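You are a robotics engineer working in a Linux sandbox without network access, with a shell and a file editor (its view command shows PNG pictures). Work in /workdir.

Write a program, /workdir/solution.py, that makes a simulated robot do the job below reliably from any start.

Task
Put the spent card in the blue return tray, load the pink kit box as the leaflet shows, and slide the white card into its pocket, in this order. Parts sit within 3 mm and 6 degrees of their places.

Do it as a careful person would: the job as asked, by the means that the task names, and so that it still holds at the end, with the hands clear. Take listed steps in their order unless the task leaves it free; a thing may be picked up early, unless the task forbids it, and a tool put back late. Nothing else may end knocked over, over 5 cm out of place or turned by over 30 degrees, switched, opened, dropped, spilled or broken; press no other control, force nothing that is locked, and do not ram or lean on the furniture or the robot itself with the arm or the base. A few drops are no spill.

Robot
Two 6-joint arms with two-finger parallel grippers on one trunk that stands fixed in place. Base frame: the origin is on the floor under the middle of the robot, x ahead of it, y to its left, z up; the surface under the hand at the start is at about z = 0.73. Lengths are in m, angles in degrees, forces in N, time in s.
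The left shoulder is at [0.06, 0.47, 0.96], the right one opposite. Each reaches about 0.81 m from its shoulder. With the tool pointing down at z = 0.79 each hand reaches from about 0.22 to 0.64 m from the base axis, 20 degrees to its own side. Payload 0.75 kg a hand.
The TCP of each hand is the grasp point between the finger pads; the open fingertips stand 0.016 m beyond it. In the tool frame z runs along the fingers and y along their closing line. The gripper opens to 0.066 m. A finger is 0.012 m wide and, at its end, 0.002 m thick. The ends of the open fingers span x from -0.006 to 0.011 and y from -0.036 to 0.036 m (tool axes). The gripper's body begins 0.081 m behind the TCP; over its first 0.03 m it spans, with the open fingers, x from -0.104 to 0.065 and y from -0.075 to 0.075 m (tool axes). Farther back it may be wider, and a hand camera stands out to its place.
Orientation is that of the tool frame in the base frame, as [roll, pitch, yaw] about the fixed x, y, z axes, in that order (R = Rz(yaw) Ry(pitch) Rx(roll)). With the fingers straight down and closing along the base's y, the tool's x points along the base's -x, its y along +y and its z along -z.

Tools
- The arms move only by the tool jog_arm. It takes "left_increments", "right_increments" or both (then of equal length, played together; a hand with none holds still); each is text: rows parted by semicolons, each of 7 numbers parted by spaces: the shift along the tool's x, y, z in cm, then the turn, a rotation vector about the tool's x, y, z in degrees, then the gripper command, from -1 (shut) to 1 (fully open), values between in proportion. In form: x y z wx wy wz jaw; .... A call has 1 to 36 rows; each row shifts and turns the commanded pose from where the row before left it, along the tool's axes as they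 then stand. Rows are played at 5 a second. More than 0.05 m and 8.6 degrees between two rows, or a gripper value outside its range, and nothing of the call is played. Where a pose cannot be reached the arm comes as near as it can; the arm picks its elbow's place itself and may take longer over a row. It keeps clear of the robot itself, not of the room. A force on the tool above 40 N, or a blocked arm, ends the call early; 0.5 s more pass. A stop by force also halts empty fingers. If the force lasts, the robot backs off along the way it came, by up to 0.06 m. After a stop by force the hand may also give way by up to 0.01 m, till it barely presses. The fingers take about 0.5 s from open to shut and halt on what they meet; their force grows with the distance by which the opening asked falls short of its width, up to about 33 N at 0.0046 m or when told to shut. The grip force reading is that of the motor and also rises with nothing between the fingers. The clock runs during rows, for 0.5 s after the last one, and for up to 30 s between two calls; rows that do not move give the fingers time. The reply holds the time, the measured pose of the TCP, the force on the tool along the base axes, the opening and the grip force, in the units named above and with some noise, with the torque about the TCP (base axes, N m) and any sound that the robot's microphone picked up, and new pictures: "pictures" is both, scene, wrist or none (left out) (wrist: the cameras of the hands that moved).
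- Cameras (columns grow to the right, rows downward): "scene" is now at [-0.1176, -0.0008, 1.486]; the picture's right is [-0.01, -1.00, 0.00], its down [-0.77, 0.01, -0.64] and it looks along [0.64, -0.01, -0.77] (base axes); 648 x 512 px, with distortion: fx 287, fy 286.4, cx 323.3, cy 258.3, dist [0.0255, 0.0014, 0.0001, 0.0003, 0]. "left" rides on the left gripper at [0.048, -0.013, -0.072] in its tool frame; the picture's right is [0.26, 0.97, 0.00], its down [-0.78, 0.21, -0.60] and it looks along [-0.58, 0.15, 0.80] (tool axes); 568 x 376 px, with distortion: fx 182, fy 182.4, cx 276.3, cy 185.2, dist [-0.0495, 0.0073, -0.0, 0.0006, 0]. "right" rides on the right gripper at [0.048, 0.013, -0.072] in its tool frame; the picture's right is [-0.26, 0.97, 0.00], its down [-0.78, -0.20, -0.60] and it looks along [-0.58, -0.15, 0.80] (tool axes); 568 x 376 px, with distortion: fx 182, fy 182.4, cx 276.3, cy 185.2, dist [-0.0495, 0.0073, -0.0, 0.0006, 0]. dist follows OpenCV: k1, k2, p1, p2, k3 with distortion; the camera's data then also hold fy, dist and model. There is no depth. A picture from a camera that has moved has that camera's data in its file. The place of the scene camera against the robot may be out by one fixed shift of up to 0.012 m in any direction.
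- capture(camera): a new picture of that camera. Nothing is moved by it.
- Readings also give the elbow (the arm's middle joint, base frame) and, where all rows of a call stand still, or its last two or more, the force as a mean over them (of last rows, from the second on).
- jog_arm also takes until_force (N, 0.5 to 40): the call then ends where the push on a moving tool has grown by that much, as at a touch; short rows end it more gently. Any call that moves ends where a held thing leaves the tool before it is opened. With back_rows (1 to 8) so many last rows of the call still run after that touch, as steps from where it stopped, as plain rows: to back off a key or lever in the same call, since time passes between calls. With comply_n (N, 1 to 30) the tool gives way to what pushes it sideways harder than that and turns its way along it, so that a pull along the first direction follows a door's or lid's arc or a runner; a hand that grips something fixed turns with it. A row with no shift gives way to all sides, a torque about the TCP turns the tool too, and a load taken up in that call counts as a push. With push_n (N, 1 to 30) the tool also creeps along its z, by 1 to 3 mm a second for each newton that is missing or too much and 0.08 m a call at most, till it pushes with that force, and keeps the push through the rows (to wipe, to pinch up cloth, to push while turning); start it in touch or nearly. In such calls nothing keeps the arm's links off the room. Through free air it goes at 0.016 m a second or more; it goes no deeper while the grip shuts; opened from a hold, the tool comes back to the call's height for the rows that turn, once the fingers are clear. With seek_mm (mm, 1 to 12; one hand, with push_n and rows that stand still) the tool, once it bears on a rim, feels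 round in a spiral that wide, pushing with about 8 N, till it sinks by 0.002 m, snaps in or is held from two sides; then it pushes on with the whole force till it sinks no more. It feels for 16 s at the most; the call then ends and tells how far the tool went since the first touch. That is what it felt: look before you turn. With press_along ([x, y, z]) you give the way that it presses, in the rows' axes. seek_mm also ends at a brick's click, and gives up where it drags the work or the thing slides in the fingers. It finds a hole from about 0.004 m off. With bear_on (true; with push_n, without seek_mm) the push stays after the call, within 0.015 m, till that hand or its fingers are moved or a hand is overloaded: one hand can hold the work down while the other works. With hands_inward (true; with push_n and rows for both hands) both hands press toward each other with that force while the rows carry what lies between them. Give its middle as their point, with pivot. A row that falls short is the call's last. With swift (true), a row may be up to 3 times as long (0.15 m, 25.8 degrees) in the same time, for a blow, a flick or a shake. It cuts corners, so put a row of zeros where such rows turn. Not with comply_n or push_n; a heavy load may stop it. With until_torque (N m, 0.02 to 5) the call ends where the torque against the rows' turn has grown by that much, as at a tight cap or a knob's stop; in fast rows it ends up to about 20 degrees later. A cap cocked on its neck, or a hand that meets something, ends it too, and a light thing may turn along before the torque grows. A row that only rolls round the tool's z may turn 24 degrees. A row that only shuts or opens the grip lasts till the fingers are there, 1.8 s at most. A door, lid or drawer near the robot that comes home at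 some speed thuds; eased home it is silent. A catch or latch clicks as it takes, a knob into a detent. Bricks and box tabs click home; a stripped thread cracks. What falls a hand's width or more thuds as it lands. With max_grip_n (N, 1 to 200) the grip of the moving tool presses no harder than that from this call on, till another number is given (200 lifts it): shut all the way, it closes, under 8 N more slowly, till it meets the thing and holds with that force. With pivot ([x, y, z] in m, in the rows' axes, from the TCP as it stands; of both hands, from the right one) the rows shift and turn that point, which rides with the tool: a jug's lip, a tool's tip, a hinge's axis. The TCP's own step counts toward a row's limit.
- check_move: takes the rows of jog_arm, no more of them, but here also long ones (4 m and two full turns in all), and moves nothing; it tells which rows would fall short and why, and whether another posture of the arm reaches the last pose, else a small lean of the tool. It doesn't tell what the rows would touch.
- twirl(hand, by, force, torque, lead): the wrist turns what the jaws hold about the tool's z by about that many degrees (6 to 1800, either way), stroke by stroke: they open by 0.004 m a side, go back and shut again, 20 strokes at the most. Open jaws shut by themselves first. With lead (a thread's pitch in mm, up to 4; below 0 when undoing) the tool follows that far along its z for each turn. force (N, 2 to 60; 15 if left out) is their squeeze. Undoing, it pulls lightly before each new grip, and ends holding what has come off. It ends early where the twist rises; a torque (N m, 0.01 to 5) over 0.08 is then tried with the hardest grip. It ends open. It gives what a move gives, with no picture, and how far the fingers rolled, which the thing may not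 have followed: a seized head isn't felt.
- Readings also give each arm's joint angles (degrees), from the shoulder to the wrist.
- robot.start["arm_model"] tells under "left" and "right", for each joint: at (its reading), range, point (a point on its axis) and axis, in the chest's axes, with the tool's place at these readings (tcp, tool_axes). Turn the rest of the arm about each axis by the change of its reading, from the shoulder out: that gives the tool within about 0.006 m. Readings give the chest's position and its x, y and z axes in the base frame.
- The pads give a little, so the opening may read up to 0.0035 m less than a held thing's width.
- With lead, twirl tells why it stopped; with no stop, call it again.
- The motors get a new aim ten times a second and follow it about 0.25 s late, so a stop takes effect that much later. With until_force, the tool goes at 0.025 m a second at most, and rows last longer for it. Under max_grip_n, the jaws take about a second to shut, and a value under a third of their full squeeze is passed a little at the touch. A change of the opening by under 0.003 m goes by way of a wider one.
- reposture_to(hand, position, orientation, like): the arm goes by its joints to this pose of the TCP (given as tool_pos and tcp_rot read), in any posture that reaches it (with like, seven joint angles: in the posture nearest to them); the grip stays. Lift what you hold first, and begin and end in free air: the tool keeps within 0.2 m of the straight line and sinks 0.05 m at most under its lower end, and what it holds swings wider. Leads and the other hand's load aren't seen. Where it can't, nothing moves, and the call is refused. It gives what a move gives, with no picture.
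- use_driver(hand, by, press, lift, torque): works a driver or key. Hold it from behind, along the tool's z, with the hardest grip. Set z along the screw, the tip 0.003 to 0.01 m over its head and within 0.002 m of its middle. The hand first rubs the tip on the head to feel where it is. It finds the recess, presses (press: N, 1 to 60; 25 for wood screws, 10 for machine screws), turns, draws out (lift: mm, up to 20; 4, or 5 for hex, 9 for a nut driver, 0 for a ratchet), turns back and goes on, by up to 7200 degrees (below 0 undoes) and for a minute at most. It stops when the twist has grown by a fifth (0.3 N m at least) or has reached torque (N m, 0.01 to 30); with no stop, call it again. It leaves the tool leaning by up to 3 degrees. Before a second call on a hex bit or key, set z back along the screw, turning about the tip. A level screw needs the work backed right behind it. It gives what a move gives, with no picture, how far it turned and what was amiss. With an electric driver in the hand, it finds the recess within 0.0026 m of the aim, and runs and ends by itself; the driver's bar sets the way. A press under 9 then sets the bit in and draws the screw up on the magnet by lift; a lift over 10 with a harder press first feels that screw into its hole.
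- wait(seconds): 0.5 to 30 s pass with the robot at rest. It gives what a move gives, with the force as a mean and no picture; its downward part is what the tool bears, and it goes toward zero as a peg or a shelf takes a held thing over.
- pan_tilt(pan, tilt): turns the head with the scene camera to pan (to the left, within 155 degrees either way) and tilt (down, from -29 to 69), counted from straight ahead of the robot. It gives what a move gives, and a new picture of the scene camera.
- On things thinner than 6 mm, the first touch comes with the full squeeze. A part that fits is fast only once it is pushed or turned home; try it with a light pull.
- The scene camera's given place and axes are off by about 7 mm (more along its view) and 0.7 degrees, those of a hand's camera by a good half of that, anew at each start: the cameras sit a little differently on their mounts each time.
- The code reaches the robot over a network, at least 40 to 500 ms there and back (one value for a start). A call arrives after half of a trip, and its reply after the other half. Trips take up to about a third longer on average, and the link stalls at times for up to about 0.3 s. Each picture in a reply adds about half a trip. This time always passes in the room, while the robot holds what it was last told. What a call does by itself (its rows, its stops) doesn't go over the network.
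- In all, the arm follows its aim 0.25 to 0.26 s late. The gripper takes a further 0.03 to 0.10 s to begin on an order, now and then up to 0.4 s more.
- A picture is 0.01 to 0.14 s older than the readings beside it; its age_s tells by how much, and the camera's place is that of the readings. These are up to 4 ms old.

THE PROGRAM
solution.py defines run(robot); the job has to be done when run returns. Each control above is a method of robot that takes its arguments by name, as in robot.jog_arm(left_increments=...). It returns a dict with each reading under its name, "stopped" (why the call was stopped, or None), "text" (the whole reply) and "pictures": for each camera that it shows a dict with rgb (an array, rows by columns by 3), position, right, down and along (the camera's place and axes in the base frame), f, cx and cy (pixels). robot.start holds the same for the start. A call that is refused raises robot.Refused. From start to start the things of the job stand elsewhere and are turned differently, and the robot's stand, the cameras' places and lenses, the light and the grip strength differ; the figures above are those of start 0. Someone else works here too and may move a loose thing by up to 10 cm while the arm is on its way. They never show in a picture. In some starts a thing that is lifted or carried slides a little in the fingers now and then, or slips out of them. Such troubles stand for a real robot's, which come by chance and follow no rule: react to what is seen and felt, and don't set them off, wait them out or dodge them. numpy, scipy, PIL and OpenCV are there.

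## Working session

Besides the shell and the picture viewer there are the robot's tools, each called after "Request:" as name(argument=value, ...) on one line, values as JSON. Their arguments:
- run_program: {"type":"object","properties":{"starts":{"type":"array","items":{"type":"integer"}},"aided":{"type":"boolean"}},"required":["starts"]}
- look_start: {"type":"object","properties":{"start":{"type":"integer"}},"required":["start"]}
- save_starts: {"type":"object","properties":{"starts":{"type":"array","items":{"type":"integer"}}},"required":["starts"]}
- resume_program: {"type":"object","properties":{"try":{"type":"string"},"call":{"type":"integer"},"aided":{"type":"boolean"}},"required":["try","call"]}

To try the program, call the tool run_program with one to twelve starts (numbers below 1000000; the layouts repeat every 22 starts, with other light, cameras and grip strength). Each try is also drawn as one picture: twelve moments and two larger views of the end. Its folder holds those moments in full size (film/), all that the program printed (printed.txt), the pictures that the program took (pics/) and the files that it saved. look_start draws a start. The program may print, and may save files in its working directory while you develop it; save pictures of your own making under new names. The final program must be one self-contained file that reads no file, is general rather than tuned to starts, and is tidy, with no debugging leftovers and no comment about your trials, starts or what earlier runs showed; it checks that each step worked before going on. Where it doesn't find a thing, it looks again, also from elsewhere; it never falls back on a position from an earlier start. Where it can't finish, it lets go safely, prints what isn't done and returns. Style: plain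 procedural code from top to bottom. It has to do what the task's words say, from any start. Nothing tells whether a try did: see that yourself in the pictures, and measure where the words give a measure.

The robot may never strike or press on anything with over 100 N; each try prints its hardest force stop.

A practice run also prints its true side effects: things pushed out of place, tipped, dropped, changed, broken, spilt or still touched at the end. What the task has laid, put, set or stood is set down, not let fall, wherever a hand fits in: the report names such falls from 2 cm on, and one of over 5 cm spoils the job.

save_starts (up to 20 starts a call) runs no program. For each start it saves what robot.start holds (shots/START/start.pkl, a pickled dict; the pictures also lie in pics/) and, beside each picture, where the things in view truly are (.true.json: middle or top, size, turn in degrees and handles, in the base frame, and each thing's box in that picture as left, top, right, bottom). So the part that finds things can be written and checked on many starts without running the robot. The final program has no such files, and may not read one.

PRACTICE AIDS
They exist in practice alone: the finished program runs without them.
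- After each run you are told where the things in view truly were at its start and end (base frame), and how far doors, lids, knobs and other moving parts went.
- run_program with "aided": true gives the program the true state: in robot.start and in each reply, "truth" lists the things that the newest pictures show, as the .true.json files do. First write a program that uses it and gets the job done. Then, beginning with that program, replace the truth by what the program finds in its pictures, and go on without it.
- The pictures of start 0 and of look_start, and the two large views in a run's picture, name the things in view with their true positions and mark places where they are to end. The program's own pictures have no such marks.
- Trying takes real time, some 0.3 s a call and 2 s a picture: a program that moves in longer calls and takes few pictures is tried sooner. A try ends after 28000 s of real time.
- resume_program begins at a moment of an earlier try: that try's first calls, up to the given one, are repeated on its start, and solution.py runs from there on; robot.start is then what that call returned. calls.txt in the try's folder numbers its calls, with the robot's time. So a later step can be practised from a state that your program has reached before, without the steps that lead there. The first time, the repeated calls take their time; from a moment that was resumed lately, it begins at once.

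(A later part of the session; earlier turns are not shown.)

```bash
cd /workdir && cat src/40_find.py src/50_grasps.py src/55_survey.py
```

```text
# ---------------------------------------------------------------- finding things

# The circles that show on each part: radius and height, a little inside the chamfered corners.
CIRCLES = {"pin": [(0.0148, 0.0003), (0.0148, 0.0067), (0.0096, 0.0496)],
           "stopper": [(0.0135, 0.0002), (0.0135, 0.0118), (0.0112, 0.0335)],
           "bump stop": [(0.0198, 0.0003), (0.0195, 0.0297), (0.0037, 0.0457)]}
FLATS = np.array([(np.cos(a * DEG), np.sin(a * DEG)) for a in (30, 90, 150)])


def within_part(kind, points):
    inside = False
    for k, (radius, low, high) in enumerate(PIECES[kind]):
        flat = points[..., :2]
        out = np.abs(flat @ FLATS.T).max(-1) if (kind, k) == ("stopper", 0) else np.linalg.norm(flat, axis=-1)
        inside = inside | ((out < radius - 0.0005) & (points[..., 2] > low + 0.0005) & (points[..., 2] < high - 0.0005))
    return inside


def part_edges(kind, eye):
    edges = [ring(radius, z, ANY, 12 if radius < 0.005 else 36, kind == "stopper" and z < 0.02) for radius, z in CIRCLES[kind]]
    for k, (radius, low, high) in enumerate(PIECES[kind]):
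        if (kind, k) == ("stopper", 0):
            radius, angles = radius / np.cos(30 * DEG), np.arange(6) * 60 * DEG
        elif np.hypot(eye[0], eye[1]) > 1.5 * radius:
            angles = np.arctan2(eye[1], eye[0]) + np.array([1, -1]) * np.arccos(radius / np.hypot(eye[0], eye[1]))
        else:
            continue
        slant = np.hypot(eye[0], eye[1]) / np.linalg.norm(eye)
        for c, s in zip(np.cos(angles), np.sin(angles)):
            edges.append(segment((radius * c, radius * s, low + 0.001), (radius * c, radius * s, high - 0.001),
                                 (c, s, 0), ANY, int((high - low) * slant / 0.0025) + 1))
    edges = np.vstack(edges)
    rays = edges[:, :3] + np.geomspace(0.0015, 0.045, 12)[:, None, None] * unit(eye - edges[:, :3])
    return edges[~within_part(kind, rays).any(0)]


def block_edges(size, eye, kind):
    """The outline of a block as seen from a point."""
    half, middle, edges = np.array(size) / 2, np.array([0, 0, size[2] / 2]), []
    for along, first, second in ((0, 1, 2), (1, 2, 0), (2, 0, 1)):
        for s, t in itertools.product((1, -1), (1, -1)):
            facing = [sign * (eye - middle)[axis] > half[axis] for sign, axis in ((s, first), (t, second))]
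            if facing[0] != facing[1] and half[along] > 0.005:
                out = np.eye(3)[first] * s + np.eye(3)[second] * t
                end = np.eye(3)[along] * (half[along] - 0.004)
                edges.append(segment(middle + out * half - end, middle + out * half + end, out, kind, int(18 + 120 * half[along])))
    return np.vstack(edges)


def hidden(points, eye, blocks):
    """Which points lie behind one of the blocks."""
    frames, halves = blocks
    start = frames[:, :3, :3] @ points.T + frames[:, :3, 3:]
    way = (frames[:, :3, :3] @ eye + frames[:, :3, 3])[:, :, None] - start + 1e-9
    a, b = (-halves[:, :, None] - start) / way, (halves[:, :, None] - start) / way
    return (np.maximum(np.minimum(a, b).max(1), 0) < np.minimum(np.maximum(a, b).min(1), 1)).any(0)


def screens(but=None):
    """The blocks that may hide a thing from a camera."""
    blocks = [block((-0.14, -0.19, 0), (0.14, 0.19, FOAM - 0.002)), block((-0.158, -0.112, 0.137), (-0.155, 0.112, 0.152))]
    blocks += [block((-0.158, y - 0.014, 0.137), (-0.155, y + 0.014, 0.178)) for y in (0.098, -0.098)] + box_walls()
    for thing in things:
        if thing is not but:
            blocks += blocks_of(thing, pose_of(thing))
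    return stacked(blocks)


def model_of(kind, pose, blocks=None):
    """The edges of that kind of thing that show from a point, when it is near the pose."""
    def model(eye, reach=None):
        if kind in NESTS:
            edges = part_edges(kind, eye)
        else:
            edges = block_edges(SIZES[kind], eye, BLUE if kind == "tray" else ANY)
        return edges if blocks is None else edges[~hidden(apply(pose, edges[:, :3]), apply(pose, eye), blocks)]
    return model


def edge_field(view, blur):
    """For each pixel, how clear an edge is there and which way it runs, as a vector of twice its angle."""
    if ("field", blur) not in view:
        image = cv2.GaussianBlur(view["image"], (0, 0), 0.7)
        light = cv2.GaussianBlur(image.mean(2), (0, 0), 2)[..., None] + 15
        across, down = (cv2.Sobel(image, -1, dx, 1 - dx, scale=1 / 8) / light for dx in (1, 0))
        xx, yy, xy = (across * across).mean(2), (down * down).mean(2), (across * down).mean(2)
        field = np.dstack([xx - yy, 2 * xy]) * (cv2.erode(view["free"], np.ones((3, 3))) / (xx + yy + 0.022 ** 2))[..., None]
        view["field", blur] = cv2.GaussianBlur(field, (0, 0), blur) if blur else field
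    return view["field", blur]


def agreement(view, pose, model, moves, blur=0):
    """For each small move of the model, the sum of how well its edges lie on the picture's; and their number."""
    edges, _, normal, _ = drawn(view, pose, model(apply(inverse(pose), view["pose"][:3, 3])))
    if not len(edges):
        return np.zeros(len(moves)), 0
    swing = np.cross(moves[:, None, 3:], np.eye(3))
    relative = inverse(view["pose"]) @ pose
    turns = ((np.eye(3) + swing + swing @ swing / 2) @ relative[:3, :3].T).astype(np.float32)
    points = edges[:, :3].astype(np.float32) @ turns + apply(relative, moves[:, None, :3]).astype(np.float32)
    field = look_up(edge_field(view, blur), project(view, points))
    doubled = np.column_stack([normal[:, 0] ** 2 - normal[:, 1] ** 2, 2 * normal[:, 0] * normal[:, 1]])
    return (field * doubled).sum((1, 2)), len(edges)


def match(views, kind, guess, spread, blocks=None, draws=900):
    """Search around the guess for the pose that suits the pictures best, and refine it."""
    model, tries = model_of(kind, guess, blocks), np.zeros((1, 6))
    for width, share, blur in ((0.8, 1, 2.0), (1.5, 0.3, 2.0), (0.3, 0.7, 1.0), (0.1, 1, 0)):
        steps = np.clip(DICE.standard_t(4, (draws, 6)), -4, 4) * (DICE.random((draws, 6)) < share) * width
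        tries = np.vstack([tries, tries[DICE.integers(len(tries), size=draws)] + steps])
        sums = [agreement(view, guess, model, tries @ spread.T, blur) for view in views]
        merit = sum(s for s, _ in sums) / max(sum(n for _, n in sums), 1) - 0.02 * np.log1p(np.square(tries) / 5).sum(1)
        tries = tries[np.argsort(-merit)[:12]]
    found = fit(views, model, guess, spread, (3, 2, 2), guess @ twist(spread @ tries[0]))
    sums = [agreement(view, found["pose"], model_of(kind, found["pose"], blocks), np.zeros((1, 6))) for view in views]
    seen = sum(n for _, n in sums)
    return dict(found, seen=seen, clear=float(sum(s[0] for s, _ in sums)) / max(seen, 25))
# ---------------------------------------------------------------- choosing grasps

# Where each kind is gripped: along it, how high, its width there, and what speaks against that place.
HOLDS = {"pin": [(0, 0.027, 0.02, 0), (0, 0.034, 0.02, 2), (0, 0.042, 0.02, 8)],
         "stopper": [(0, 0.0215, 0.024, 0), (0, 0.027, 0.024, 5)],
         "bump stop": [(0, 0.023, 0.04, 0), (0, 0.041, 0.008, 7)],
         "divider": [(-x, z, 0.003, 40 * x + cost) for x in (0, 0.03, 0.055, 0.075, 0.095, 0.11) for z, cost in ((0.066, 0), (0.08, 5))],
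         "spent card": [(-x, z, 0.001, 25 * x + cost) for x in (0, 0.03, 0.06, 0.08, 0.095) for z, cost in ((0.059, 0), (0.065, 5))]}
HOLDS["white card"] = HOLDS["spent card"]
TILTS = (0, 8, 16, 24, 32, 39, 46, 53, 59, 65, 72, -16, -32)
SIDE_TILTS = (46, 53, 60, 75, 90, 105, 120, 135, 150)
SYMMETRY = {"pin": 10, "bump stop": 10, "stopper": 60, "divider": 180, "spent card": 180, "white card": 180}
LIFTS = {"pin": 0.022, "stopper": 0.022, "bump stop": 0.022, "divider": 0.05, "white card": 0.05, "spent card": 0.06}
LYING = {"pin": 96.6, "stopper": 94, "bump stop": 90}
SPINS = np.array([turn("z", spin) for spin in range(360)])
# Where the hand does not fit in, a thing that has entered its place is let go this much short of the bottom.
SHORT = {"pin": (0, 0.006), "stopper": (0, 0.004), "bump stop": (0, 0.006), "divider": (0, 0.008, 0.016),
         "white card": (0, 0.012), "spent card": (0,)}
NO_GOOD, DETOUR = -100, 8


def grasps_of(kind, fallen):
    """All the ways to hold that kind, each with the thing's pose in the tool's frame."""
    ways = [(shift(x, 0, z) @ pointing(0, tilt) @ shift(*-PAD), width, 0.018, cost + (tilt / 40) ** 2 + (tilt < 0))
            for x, z, width, cost in HOLDS[kind] for tilt in TILTS if kind in NESTS or tilt >= 0]
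    shallow = shift(*-PAD) @ shift(0, 0, -0.0035)
    if kind in NESTS:
        _, z, width, cost = HOLDS[kind][-1]
        ways += [(shift(0, 0, z) @ pointing(0, tilt) @ shallow, width, 0.018, cost + 6) for tilt in (50, 54, 57, 60)]
    if fallen and kind in NESTS:
        (_, z, width, _), length = HOLDS[kind][0], SIZES[kind][2]
        ways += [(shift(0, 0, z - 0.003 * (tilt > 60)) @ pointing(0, s * tilt) @ shallow, width, 0.012, 2.5)
                 for tilt in SIDE_TILTS for s in (1, -1)]
        ways += [(shift(0, 0, length / 2) @ turn("x", s) @ pointing(0, 0) @ shallow, length, 0.012, 5) for s in (90, -90)]
    grasps, solid = [], stacked(blocks_of(dict(kind=kind), np.eye(4)))
    for hand, (tool, width, spare, cost) in itertools.product(HANDS, ways):
        if distance(apply(tool, np.vstack([BODY, apply(mount_of(hand), LENS)])), solid, 0.01) > 0.003:
            back = next(b for b in np.r_[0.035:0.2:0.005] if distance(apply(tool, FINGER * [1, 0, 1] - [0, 0, b]), solid) > 0.014)
            grasps += [dict(hand=hand, kind=kind, pose=inverse(turn("z", spin) @ tool), width=width, opening=width + spare,
                            back=back, cost=cost) for spin in (range(0, 60, 10) if kind == "stopper" else (0,))]
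    return sorted(grasps, key=lambda grasp: grasp["cost"])


def comfort(q):
    """How well the arm can steer in this posture, and how far it is from its joints' limits: zero at best."""
    a = q.T / DEG
    cramped = np.maximum([(32 - a[2]) / 8, (30 - a[4]) / 7, (a[4] - 100) / 8, (a[1] - 61) / 3], 0)
    return -np.square(cramped).sum(0) - (a[3] / 110) ** 4 - (a[5] / 125) ** 4 - (a[3] / 150) ** 2 - (a[5] / 150) ** 2


def best_tool(grasp, place, blocks):
    """The merit of the best tool pose that has the thing at the place, and that pose. The ways up and back count too.

    A thing that is already in the hand is given some slack.
    """
    hand, slack = grasp["hand"], grasp.get("at") == "hand"
    if place["at"] == "hand":
        others_half = block((-1, -0.5, 0), (1, 0.008, 1), shift(0, place["pose"][1, 3], 0) @ turn("z", 90 - 90 * SIDE[hand]))
        blocks = stacked(list(zip(*blocks)) + [others_half])
    tools = place["pose"] @ SPINS[::SYMMETRY[grasp["kind"]]] @ inverse(grasp["pose"])
    q, reached = postures(hand, np.array([tools, shift(0, 0, place["lift"] * (not slack)) @ tools, tools @ shift(0, 0, -grasp["back"])]))
    ease = np.where(reached.all(0) & (tools[:, 2, 2] < 0.1), np.minimum(comfort(q[0]), comfort(q[1])), NO_GOOD)
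    best, least = (NO_GOOD / 2, None), -0.004 if slack else 0.0025
    for k in np.argsort(-ease):
        if ease[k] <= best[0]:
            break
        gap = 0.012
        for posture in q[:, k]:
            if gap > least:
                gap = clearance(hand, posture, grasp["opening"], blocks, None, 2.5, gap)
        merit = ease[k] - ((0.012 - gap) * 330) ** 2
        if gap > least and merit > best[0]:
            best = merit, tools[k]
    return best if best[1] is not None else (NO_GOOD, None)


def place_of(thing):
    if thing["at"] == "hand":
        return dict(pose=pose_of(thing), lift=0, at="hand", giver=thing["hand"])
    return dict(pose=thing["pose"], lift=LIFTS[thing["kind"]], at=thing["at"])


def resting(kind, attitude, point):
    """The pose of a part in this attitude with its middle over the point and its lowest edge at the point's level."""
    lowest = min(z * attitude[2, 2] - radius * np.sin(lean_of(attitude) * DEG) for radius, *ends in PIECES[kind] for z in ends)
    return shift(*(point - np.r_[attitude[:2, 2] * SIZES[kind][2] / 2, lowest])) @ attitude


def meeting_pose():
    return world["base"] @ shift(0.35, 0, 1.0) @ turn("z", 90)


def spots_for(kind, fallen):
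    """Where a thing may change hands or be gripped anew: the air for plates, else free places on the table."""
    if kind not in NESTS:
        return [dict(pose=meeting_pose(), lift=0, at="hand", giver=hand) for hand in HANDS]
    taken = [middle_of(t)[:2] for t in things if t["at"] == "rest"]
    points = [(-0.228, y, 0) for y in (0, 0.06, -0.06, 0.12, -0.12, 0.18, -0.18, -0.26, 0.28)]
    points += [(-0.23, y, 0) for y in (-0.35, -0.43, -0.51)] + [(x, y, 0.003) for x in (-0.065, -0.125) for y in (-0.33, -0.4)]
    points = [np.array(p) for p in points if all(np.linalg.norm(p[:2] - other) > 0.06 for other in taken)]
    poses = [shift(*p) for p in points]
    if fallen:
        poses += [resting(kind, turn("z", heading) @ turn("y", LYING[kind]), p)
                  for p in points[:2] + points[-1:] for heading in range(0, 360, 60)]
    return [dict(pose=pose, lift=0.025, at="rest") for pose in poses]


def ends_at(goal):
    """The poses in which a thing may be let go at the goal. At the end of its reach, a hand may lean a part its way."""
    ends = [dict(goal, pose=shift(0, 0, short) @ goal["pose"], lift=goal["lift"] - short, short=short, cost=3 * k)
            for k, short in enumerate(SHORT[goal["kind"]])]
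    for hand in HANDS * (goal["kind"] in NESTS):
        heading = turn("z", heading_to(hand, goal["pose"][:3, 3]))
        ends.append(dict(ends[1], pose=ends[1]["pose"] @ heading @ turn("y", -7) @ heading.T, giver=hand, cost=10))
    return ends


def plan(choice, goal):
    """The first leg of the best way to the goal for one of these things, or None.

    It gives the thing, the grasp, the tool's pose and where the leg ends. For a thing that is best carried on
    as it is held, the grasp is the thing itself and the pose is that at the leg's end.
    """
    kind, held = goal["kind"], choice[0] if choice[0]["at"] == "hand" else None
    fallen = any(lean_of(pose_of(thing)) > 12 or thing.get("fallen") for thing in choice)
    goals = ends_at(goal)
    places = [place_of(thing) for thing in choice] + goals + spots_for(kind, fallen)
    blocks = [obstacles(None, [thing]) for thing in choice] + [obstacles(None, [held])] * len(places)
    grasps, memo = grasps_of(kind, fallen), {}
    offered = held and np.linalg.norm(pose_of(held)[:3, 3] - meeting_pose()[:3, 3]) < 0.04

    def tool_at(g, p):
        if (g, p) not in memo:
            memo[g, p] = best_tool(grasps[g], places[p], blocks[p])
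        return memo[g, p]

    def leg(a, b, least):
        best = least, None, None
        if held and a == 0 and places[b].get("giver", held["hand"]) == held["hand"]:
            merit, tool = best_tool(held, places[b], blocks[b])
            if merit > least:
                best = merit, held, tool
        for g, grasp in enumerate(grasps if a or offered or not held else []):
            if -grasp["cost"] <= best[0]:
                break
            if (places[a].get("giver") != grasp["hand"] and places[b].get("giver", grasp["hand"]) == grasp["hand"]
                    and tool_at(g, b)[0] - grasp["cost"] > best[0]):
                merit = tool_at(g, a)[0] + tool_at(g, b)[0] - grasp["cost"]
                if merit > best[0]:
                    best = merit, grasp, tool_at(g, a)[1]
        return best

    worth, waiting = np.full(len(places), NO_GOOD * 0.9), list(range(len(choice), len(places)))
    worth[len(choice):][:len(goals)], best = [DETOUR - end["cost"] for end in goals], (NO_GOOD * 0.9, None)
    while waiting:
        b = max(waiting, key=lambda p: worth[p])
        waiting.remove(b)
        for a in range(len(choice)):
            merit, grasp, tool = leg(a, b, best[0] + 0.3 - worth[b] + DETOUR)
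            if grasp is not None:
                best = worth[b] - DETOUR + merit, (choice[a], grasp, tool, places[b])
        for a in (p for p in waiting if places[p]["at"] != "goal"):
            merit, grasp, _ = leg(a, b, max(worth[a], best[0] + DETOUR + 1) - worth[b] + DETOUR)
            if grasp is not None:
                worth[a] = worth[b] - DETOUR + merit
                #DBG places[a]['next'] = grasp, places[b]
    #DBG world['merit'] = best[0]
    return best[1]
# ---------------------------------------------------------------- surveying

TABLE = (-0.32, -0.62), (0.2, 0.22)
LOOKOUTS = [(-0.22, -0.42), (-0.07, -0.42), (0.08, -0.38), (-0.1, -0.3), (-0.23, -0.25), (-0.24, -0.05)]


def viewpoint(hand, target, reach, swing=0, lean=0):
    """A tool pose from which the hand's camera has the point in clear view, beside the fingers."""
    blocks, screen, best = obstacles(hand), stacked(box_walls()), (NO_GOOD, None)
    for far, aside, tilt in itertools.product((0, 0.04, 0.08, 0.13), range(-75, 76, 25), range(-30, 61, 15)):
        ray = apply(mount_of(hand), (reach + far) * unit(np.array([0, -0.42, 1])))
        pose = shift(*target) @ pointing(heading_to(hand, target) + aside, tilt) @ shift(*-ray)
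        q = joints_for(hand, pose)
        if q is None:
            continue
        merit = comfort(q) - 25 * far - ((aside - swing) / 35) ** 2 - ((tilt - lean) / 25) ** 2
        if merit > best[0] and clearance(hand, q, OPEN, blocks, load_of(hand)) > 0.025:
            merit -= 10 * hidden(np.array([target]) + [0, 0, 0.01], (pose @ mount_of(hand))[:3, 3], screen)[0]
            best = max(best, (merit, pose), key=lambda b: b[0])
    return best[1]


def look_at(hand, target, reach=0.24, swing=0, lean=0):
    """A list with a view of the point, or an empty one if the hand finds no place to look from."""
    pose = viewpoint(hand, target, reach, swing, lean)
    if pose is None:
        return []
    travel(hand, pose)
    return [look(hand)]


def colour_mask(view, colour):
    red, green, blue = view["image"].transpose(2, 0, 1)
    if colour == "blue":
        return (blue - red > 0.55 * (view["image"].mean(2) + 12)) & (blue > green) & (view["free"] > 0)
    return (np.minimum(red, green) - blue > 0.2 * (red + 15)) & (red > 0.95 * green) & (view["free"] > 0)


def share_of(views, colour, points):
    """How many of the points that show in the views have that colour, as a share."""
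    hits = seen = 0
    for view in views:
        uv = pixels(view, points[~hidden(points, view["pose"][:3, 3], stacked(box_walls()))])[None]
        if uv.size:
            hits += look_up(colour_mask(view, colour).astype(np.float32), uv).sum()
            seen += look_up(view["free"], uv).sum()
    return hits / max(seen, 1)


def blue_patch(view, side):
    """The middle of what the head sees of blue on that side of the box."""
    rows, columns = np.nonzero(colour_mask(view, "blue"))
    points = on_level(view, np.column_stack([columns, rows]), 0.04) if len(rows) else np.zeros((0, 3))
    points = points[(np.abs(points[:, 0]) < 0.35) & (np.abs(points[:, 1] * side - 0.47) < 0.47 - OUTER[1])]
    return np.median(points, 0) if len(points) > 20 else None


def fit_blue(views, points, near):
    """Shift and turn the points over the table till they lie on blue in all the views."""
    tries = np.array([[near[0], near[1], 0]])
    for metres, angle, blur in ((0.045, 2, 6), (0.015, 0.15, 3), (0.005, 0.05, 1.5), (0.002, 0.02, 1)):
        tries = np.vstack([tries, tries[DICE.integers(len(tries), size=4000)] + DICE.normal(size=(4000, 3)) * (metres, metres, angle)])
        flat = (points[:, 0] + 1j * points[:, 1]) * np.exp(1j * tries[:, 2:]) + tries[:, :1] + 1j * tries[:, 1:2]
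        placed, merit = np.dstack([flat.real, flat.imag, np.broadcast_to(points[:, 2], flat.shape)]), 0
        for view in views:
            image = cv2.GaussianBlur((colour_mask(view, "blue") - 0.4 * view["free"]).astype(np.float32), (0, 0), blur)
            merit = merit + look_up(image, pixels(view, placed)).mean(1)
        tries = tries[np.argsort(-merit)[:25]]
    return shift(*tries[0, :2], 0) @ turn("z", tries[0, 2] / DEG)


def scan(views, kind, low, high, lie=shift(0, 0, 0.002)):
    """The likeliest places of a part in this region, each with how well its edges show there."""
    step, side = 0.0025, 16
    counts = np.ceil((np.array(high) - low) / (step * side)).astype(int)
    cells = (np.array(list(itertools.product(range(side), repeat=2))) - (side - 1) / 2) * step
    moves = np.hstack([cells @ lie[:2, :3], np.zeros((len(cells), 3))])
    total, weight, screen = np.zeros(counts * side), np.full(counts * side, 0.25), screens()
    for view in views:
        score, trust = np.zeros((2, *total.shape), np.float32)
        for i, j in np.ndindex(*counts):
            pose = shift(*(low + (np.array([i, j]) + 0.5) * step * side), 0) @ lie
            ahead = apply(inverse(view["pose"]), pose[:3, 3])
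            sharp = min(view["f"] / np.linalg.norm(ahead) / 700, 1)
            if ahead[2] > 0.45 * np.linalg.norm(ahead) and sharp > 0.3:
                sums, count = agreement(view, pose, model_of(kind, pose, screen), moves, 0.7 * (sharp > 0.5))
                tile = np.s_[i * side:(i + 1) * side, j * side:(j + 1) * side]
                score[tile], trust[tile] = sums.reshape(side, side) / max(count, 1), sharp * min(count / 80, 1) ** 2
        total += (0.9 * cv2.dilate(score, np.ones((3, 3))) + 0.1 * score) * trust
        weight += trust
    merit = total / weight
    peaks = np.argwhere((merit == cv2.dilate(merit, np.ones((11, 11)))) & (merit > 0.3))
    return [(merit[i, j], shift(*(low + (np.array([i, j]) + 0.5) * step), 0) @ lie) for i, j in peaks]


def resting_spread(thing, mm):
    """How far a thing at rest may be from where it is thought to be."""
    if thing["kind"] in NESTS:
        level = inverse(thing["pose"]) @ shift(*thing["pose"][:3, 3])
        return spread_of((mm, mm, 2), (0.1, 0.1, 2 + 1.5 * mm if thing["kind"] == "stopper" else 0.1), level)
    if thing["kind"] == "tray":
        return spread_of((mm, mm, 1.5), (0.2, 0.2, mm / 3))
    return spread_of((1.5 * mm, mm, 1.5), (1.5, 0.3, 0.5 + mm / 4))


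def find_parts(views, region=TABLE):
    """Add the parts that the views show and that are not yet known."""
    sightings = [(merit, kind, pose) for kind in NESTS if count_of(kind) < len(NESTS[kind])
                 for merit, pose in scan(views, kind, *region)]
    for merit, kind, pose in sorted(sightings, key=lambda s: -s[0]):
        core = apply(pose, np.vstack([ring(0.007, z, ANY, 8)[:, :3] for z in (0.008, 0.017, 0.026)]))
        taken = any(np.linalg.norm(middle_of(t) - core.mean(0)) < 0.024 for t in things if t["kind"] in NESTS)
        if (count_of(kind) == len(NESTS[kind]) or taken or distance(core.mean(0)[None], stacked(fixtures())) < -0.002
                or (share_of(views, "yellow", core) > 0.45) != (kind == "stopper")):
            continue
        fits = [match([view], kind, pose @ turn("z", spin), resting_spread(dict(kind=kind, pose=pose @ turn("z", spin)), 5), screens(), 400)
                for view in views if "hand" in view and look_up(view["free"], pixels(view, core)[None]).mean() > 0.7
                for spin in ((0, 20, 40) if kind == "stopper" else (0,))]
        best = max(fits, key=lambda f: f["clear"] * min(f["seen"], 90), default=dict(clear=0))
        #DBG dbg('  part?', kind, '%.2f' % merit, fmt(pose), '%.2f' % best["clear"], fmt(best.get("pose", pose)))
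        if best["clear"] > 0.45:
            add(kind, best["pose"])


def find_tray(views, near):
    x, y, z = np.array(SIZES["tray"]) * (0.5, 0.5, 1) - 0.003
    pose = fit_blue(views, skin((-x, -y, 0.004), (x, y, z), 0.04), near)
    found = match([v for v in views if "hand" in v], "tray", pose, resting_spread(dict(kind="tray"), 6), screens())
    #DBG dbg('  tray', fmt(pose), fmt(found["pose"]), '%.2f' % found["clear"])
    if found["clear"] > 0.4:
        add("tray", found["pose"])


def find_stand(views, near):
    """Both dividers stand side by side in the stand, and the white card beside them."""
    face = skin((-0.128, 0, 0.045), (0.128, 0, 0.101), 0.03)
    pair = fit_blue(views, np.vstack([face + [0, 0.025, 0], face - [0, 0.025, 0]]), near)
    close, spread = [v for v in views if "hand" in v], spread_of((9, 4, 1), (1, 0.3, 1.5))
    dividers = [match(close, "divider", pair @ shift(0, y, 0.008), spread, screens()) for y in (0.025, -0.025)]
    #DBG dbg('  dividers', fmt(pair), [(fmt(f["pose"]), '%.2f' % f["clear"]) for f in dividers])
    if min(f["clear"] for f in dividers) < 0.4:
        return
    plates = [add("divider", f["pose"]) for f in dividers]
    cards = [match(close, "white card", plate["pose"] @ shift(0, y, 0), spread_of((2, 1.5, 1), (1.5, 0.2, 0.5)), screens())
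             for plate, y in zip(plates, (0.05, -0.05))]
    #DBG dbg('  cards', [(fmt(f["pose"]), '%.2f' % f["clear"]) for f in cards])
    best = int(np.argmax([f["clear"] for f in cards]))
    add("white card", cards[best]["pose"])
    add("stand", plates[best]["pose"] @ shift(0, 0, -0.008))


def survey_parts():
    """Look over the table till all the parts are found, each time from other places."""
    for swing, reach in ((0, 0.24), (40, 0.2), (-40, 0.2)):
        if all(count_of(kind) == len(NESTS[kind]) for kind in NESTS):
            return
        go_home("left")
        go_home("right")
        views = [head_view()]
        world["unseen"] = 0.06
        for x, y in LOOKOUTS:
            views += look_at("right", (x, y, 0.02), reach, swing)
        world["unseen"] = 0
        find_parts(views)


def survey_blue(kind, hand, finder):
    """Find the tray or the stand: roughly by its blue from the head, then closely from the hand on its side."""
    for turned in (0, 25, -25):
        if count_of(kind):
            return
        go_home("left")
        go_home("right")
        views = [head_view()]
        near = blue_patch(views[0], SIDE[hand])
        if near is None:
            near = np.array([0, 0.4 * SIDE[hand], 0.04])
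        world["unseen"] = 0.105
        for swing in (-30, 30):
            views += look_at(hand, near, 0.28, swing + turned)
        world["unseen"] = 0
        finder(views, near)
```

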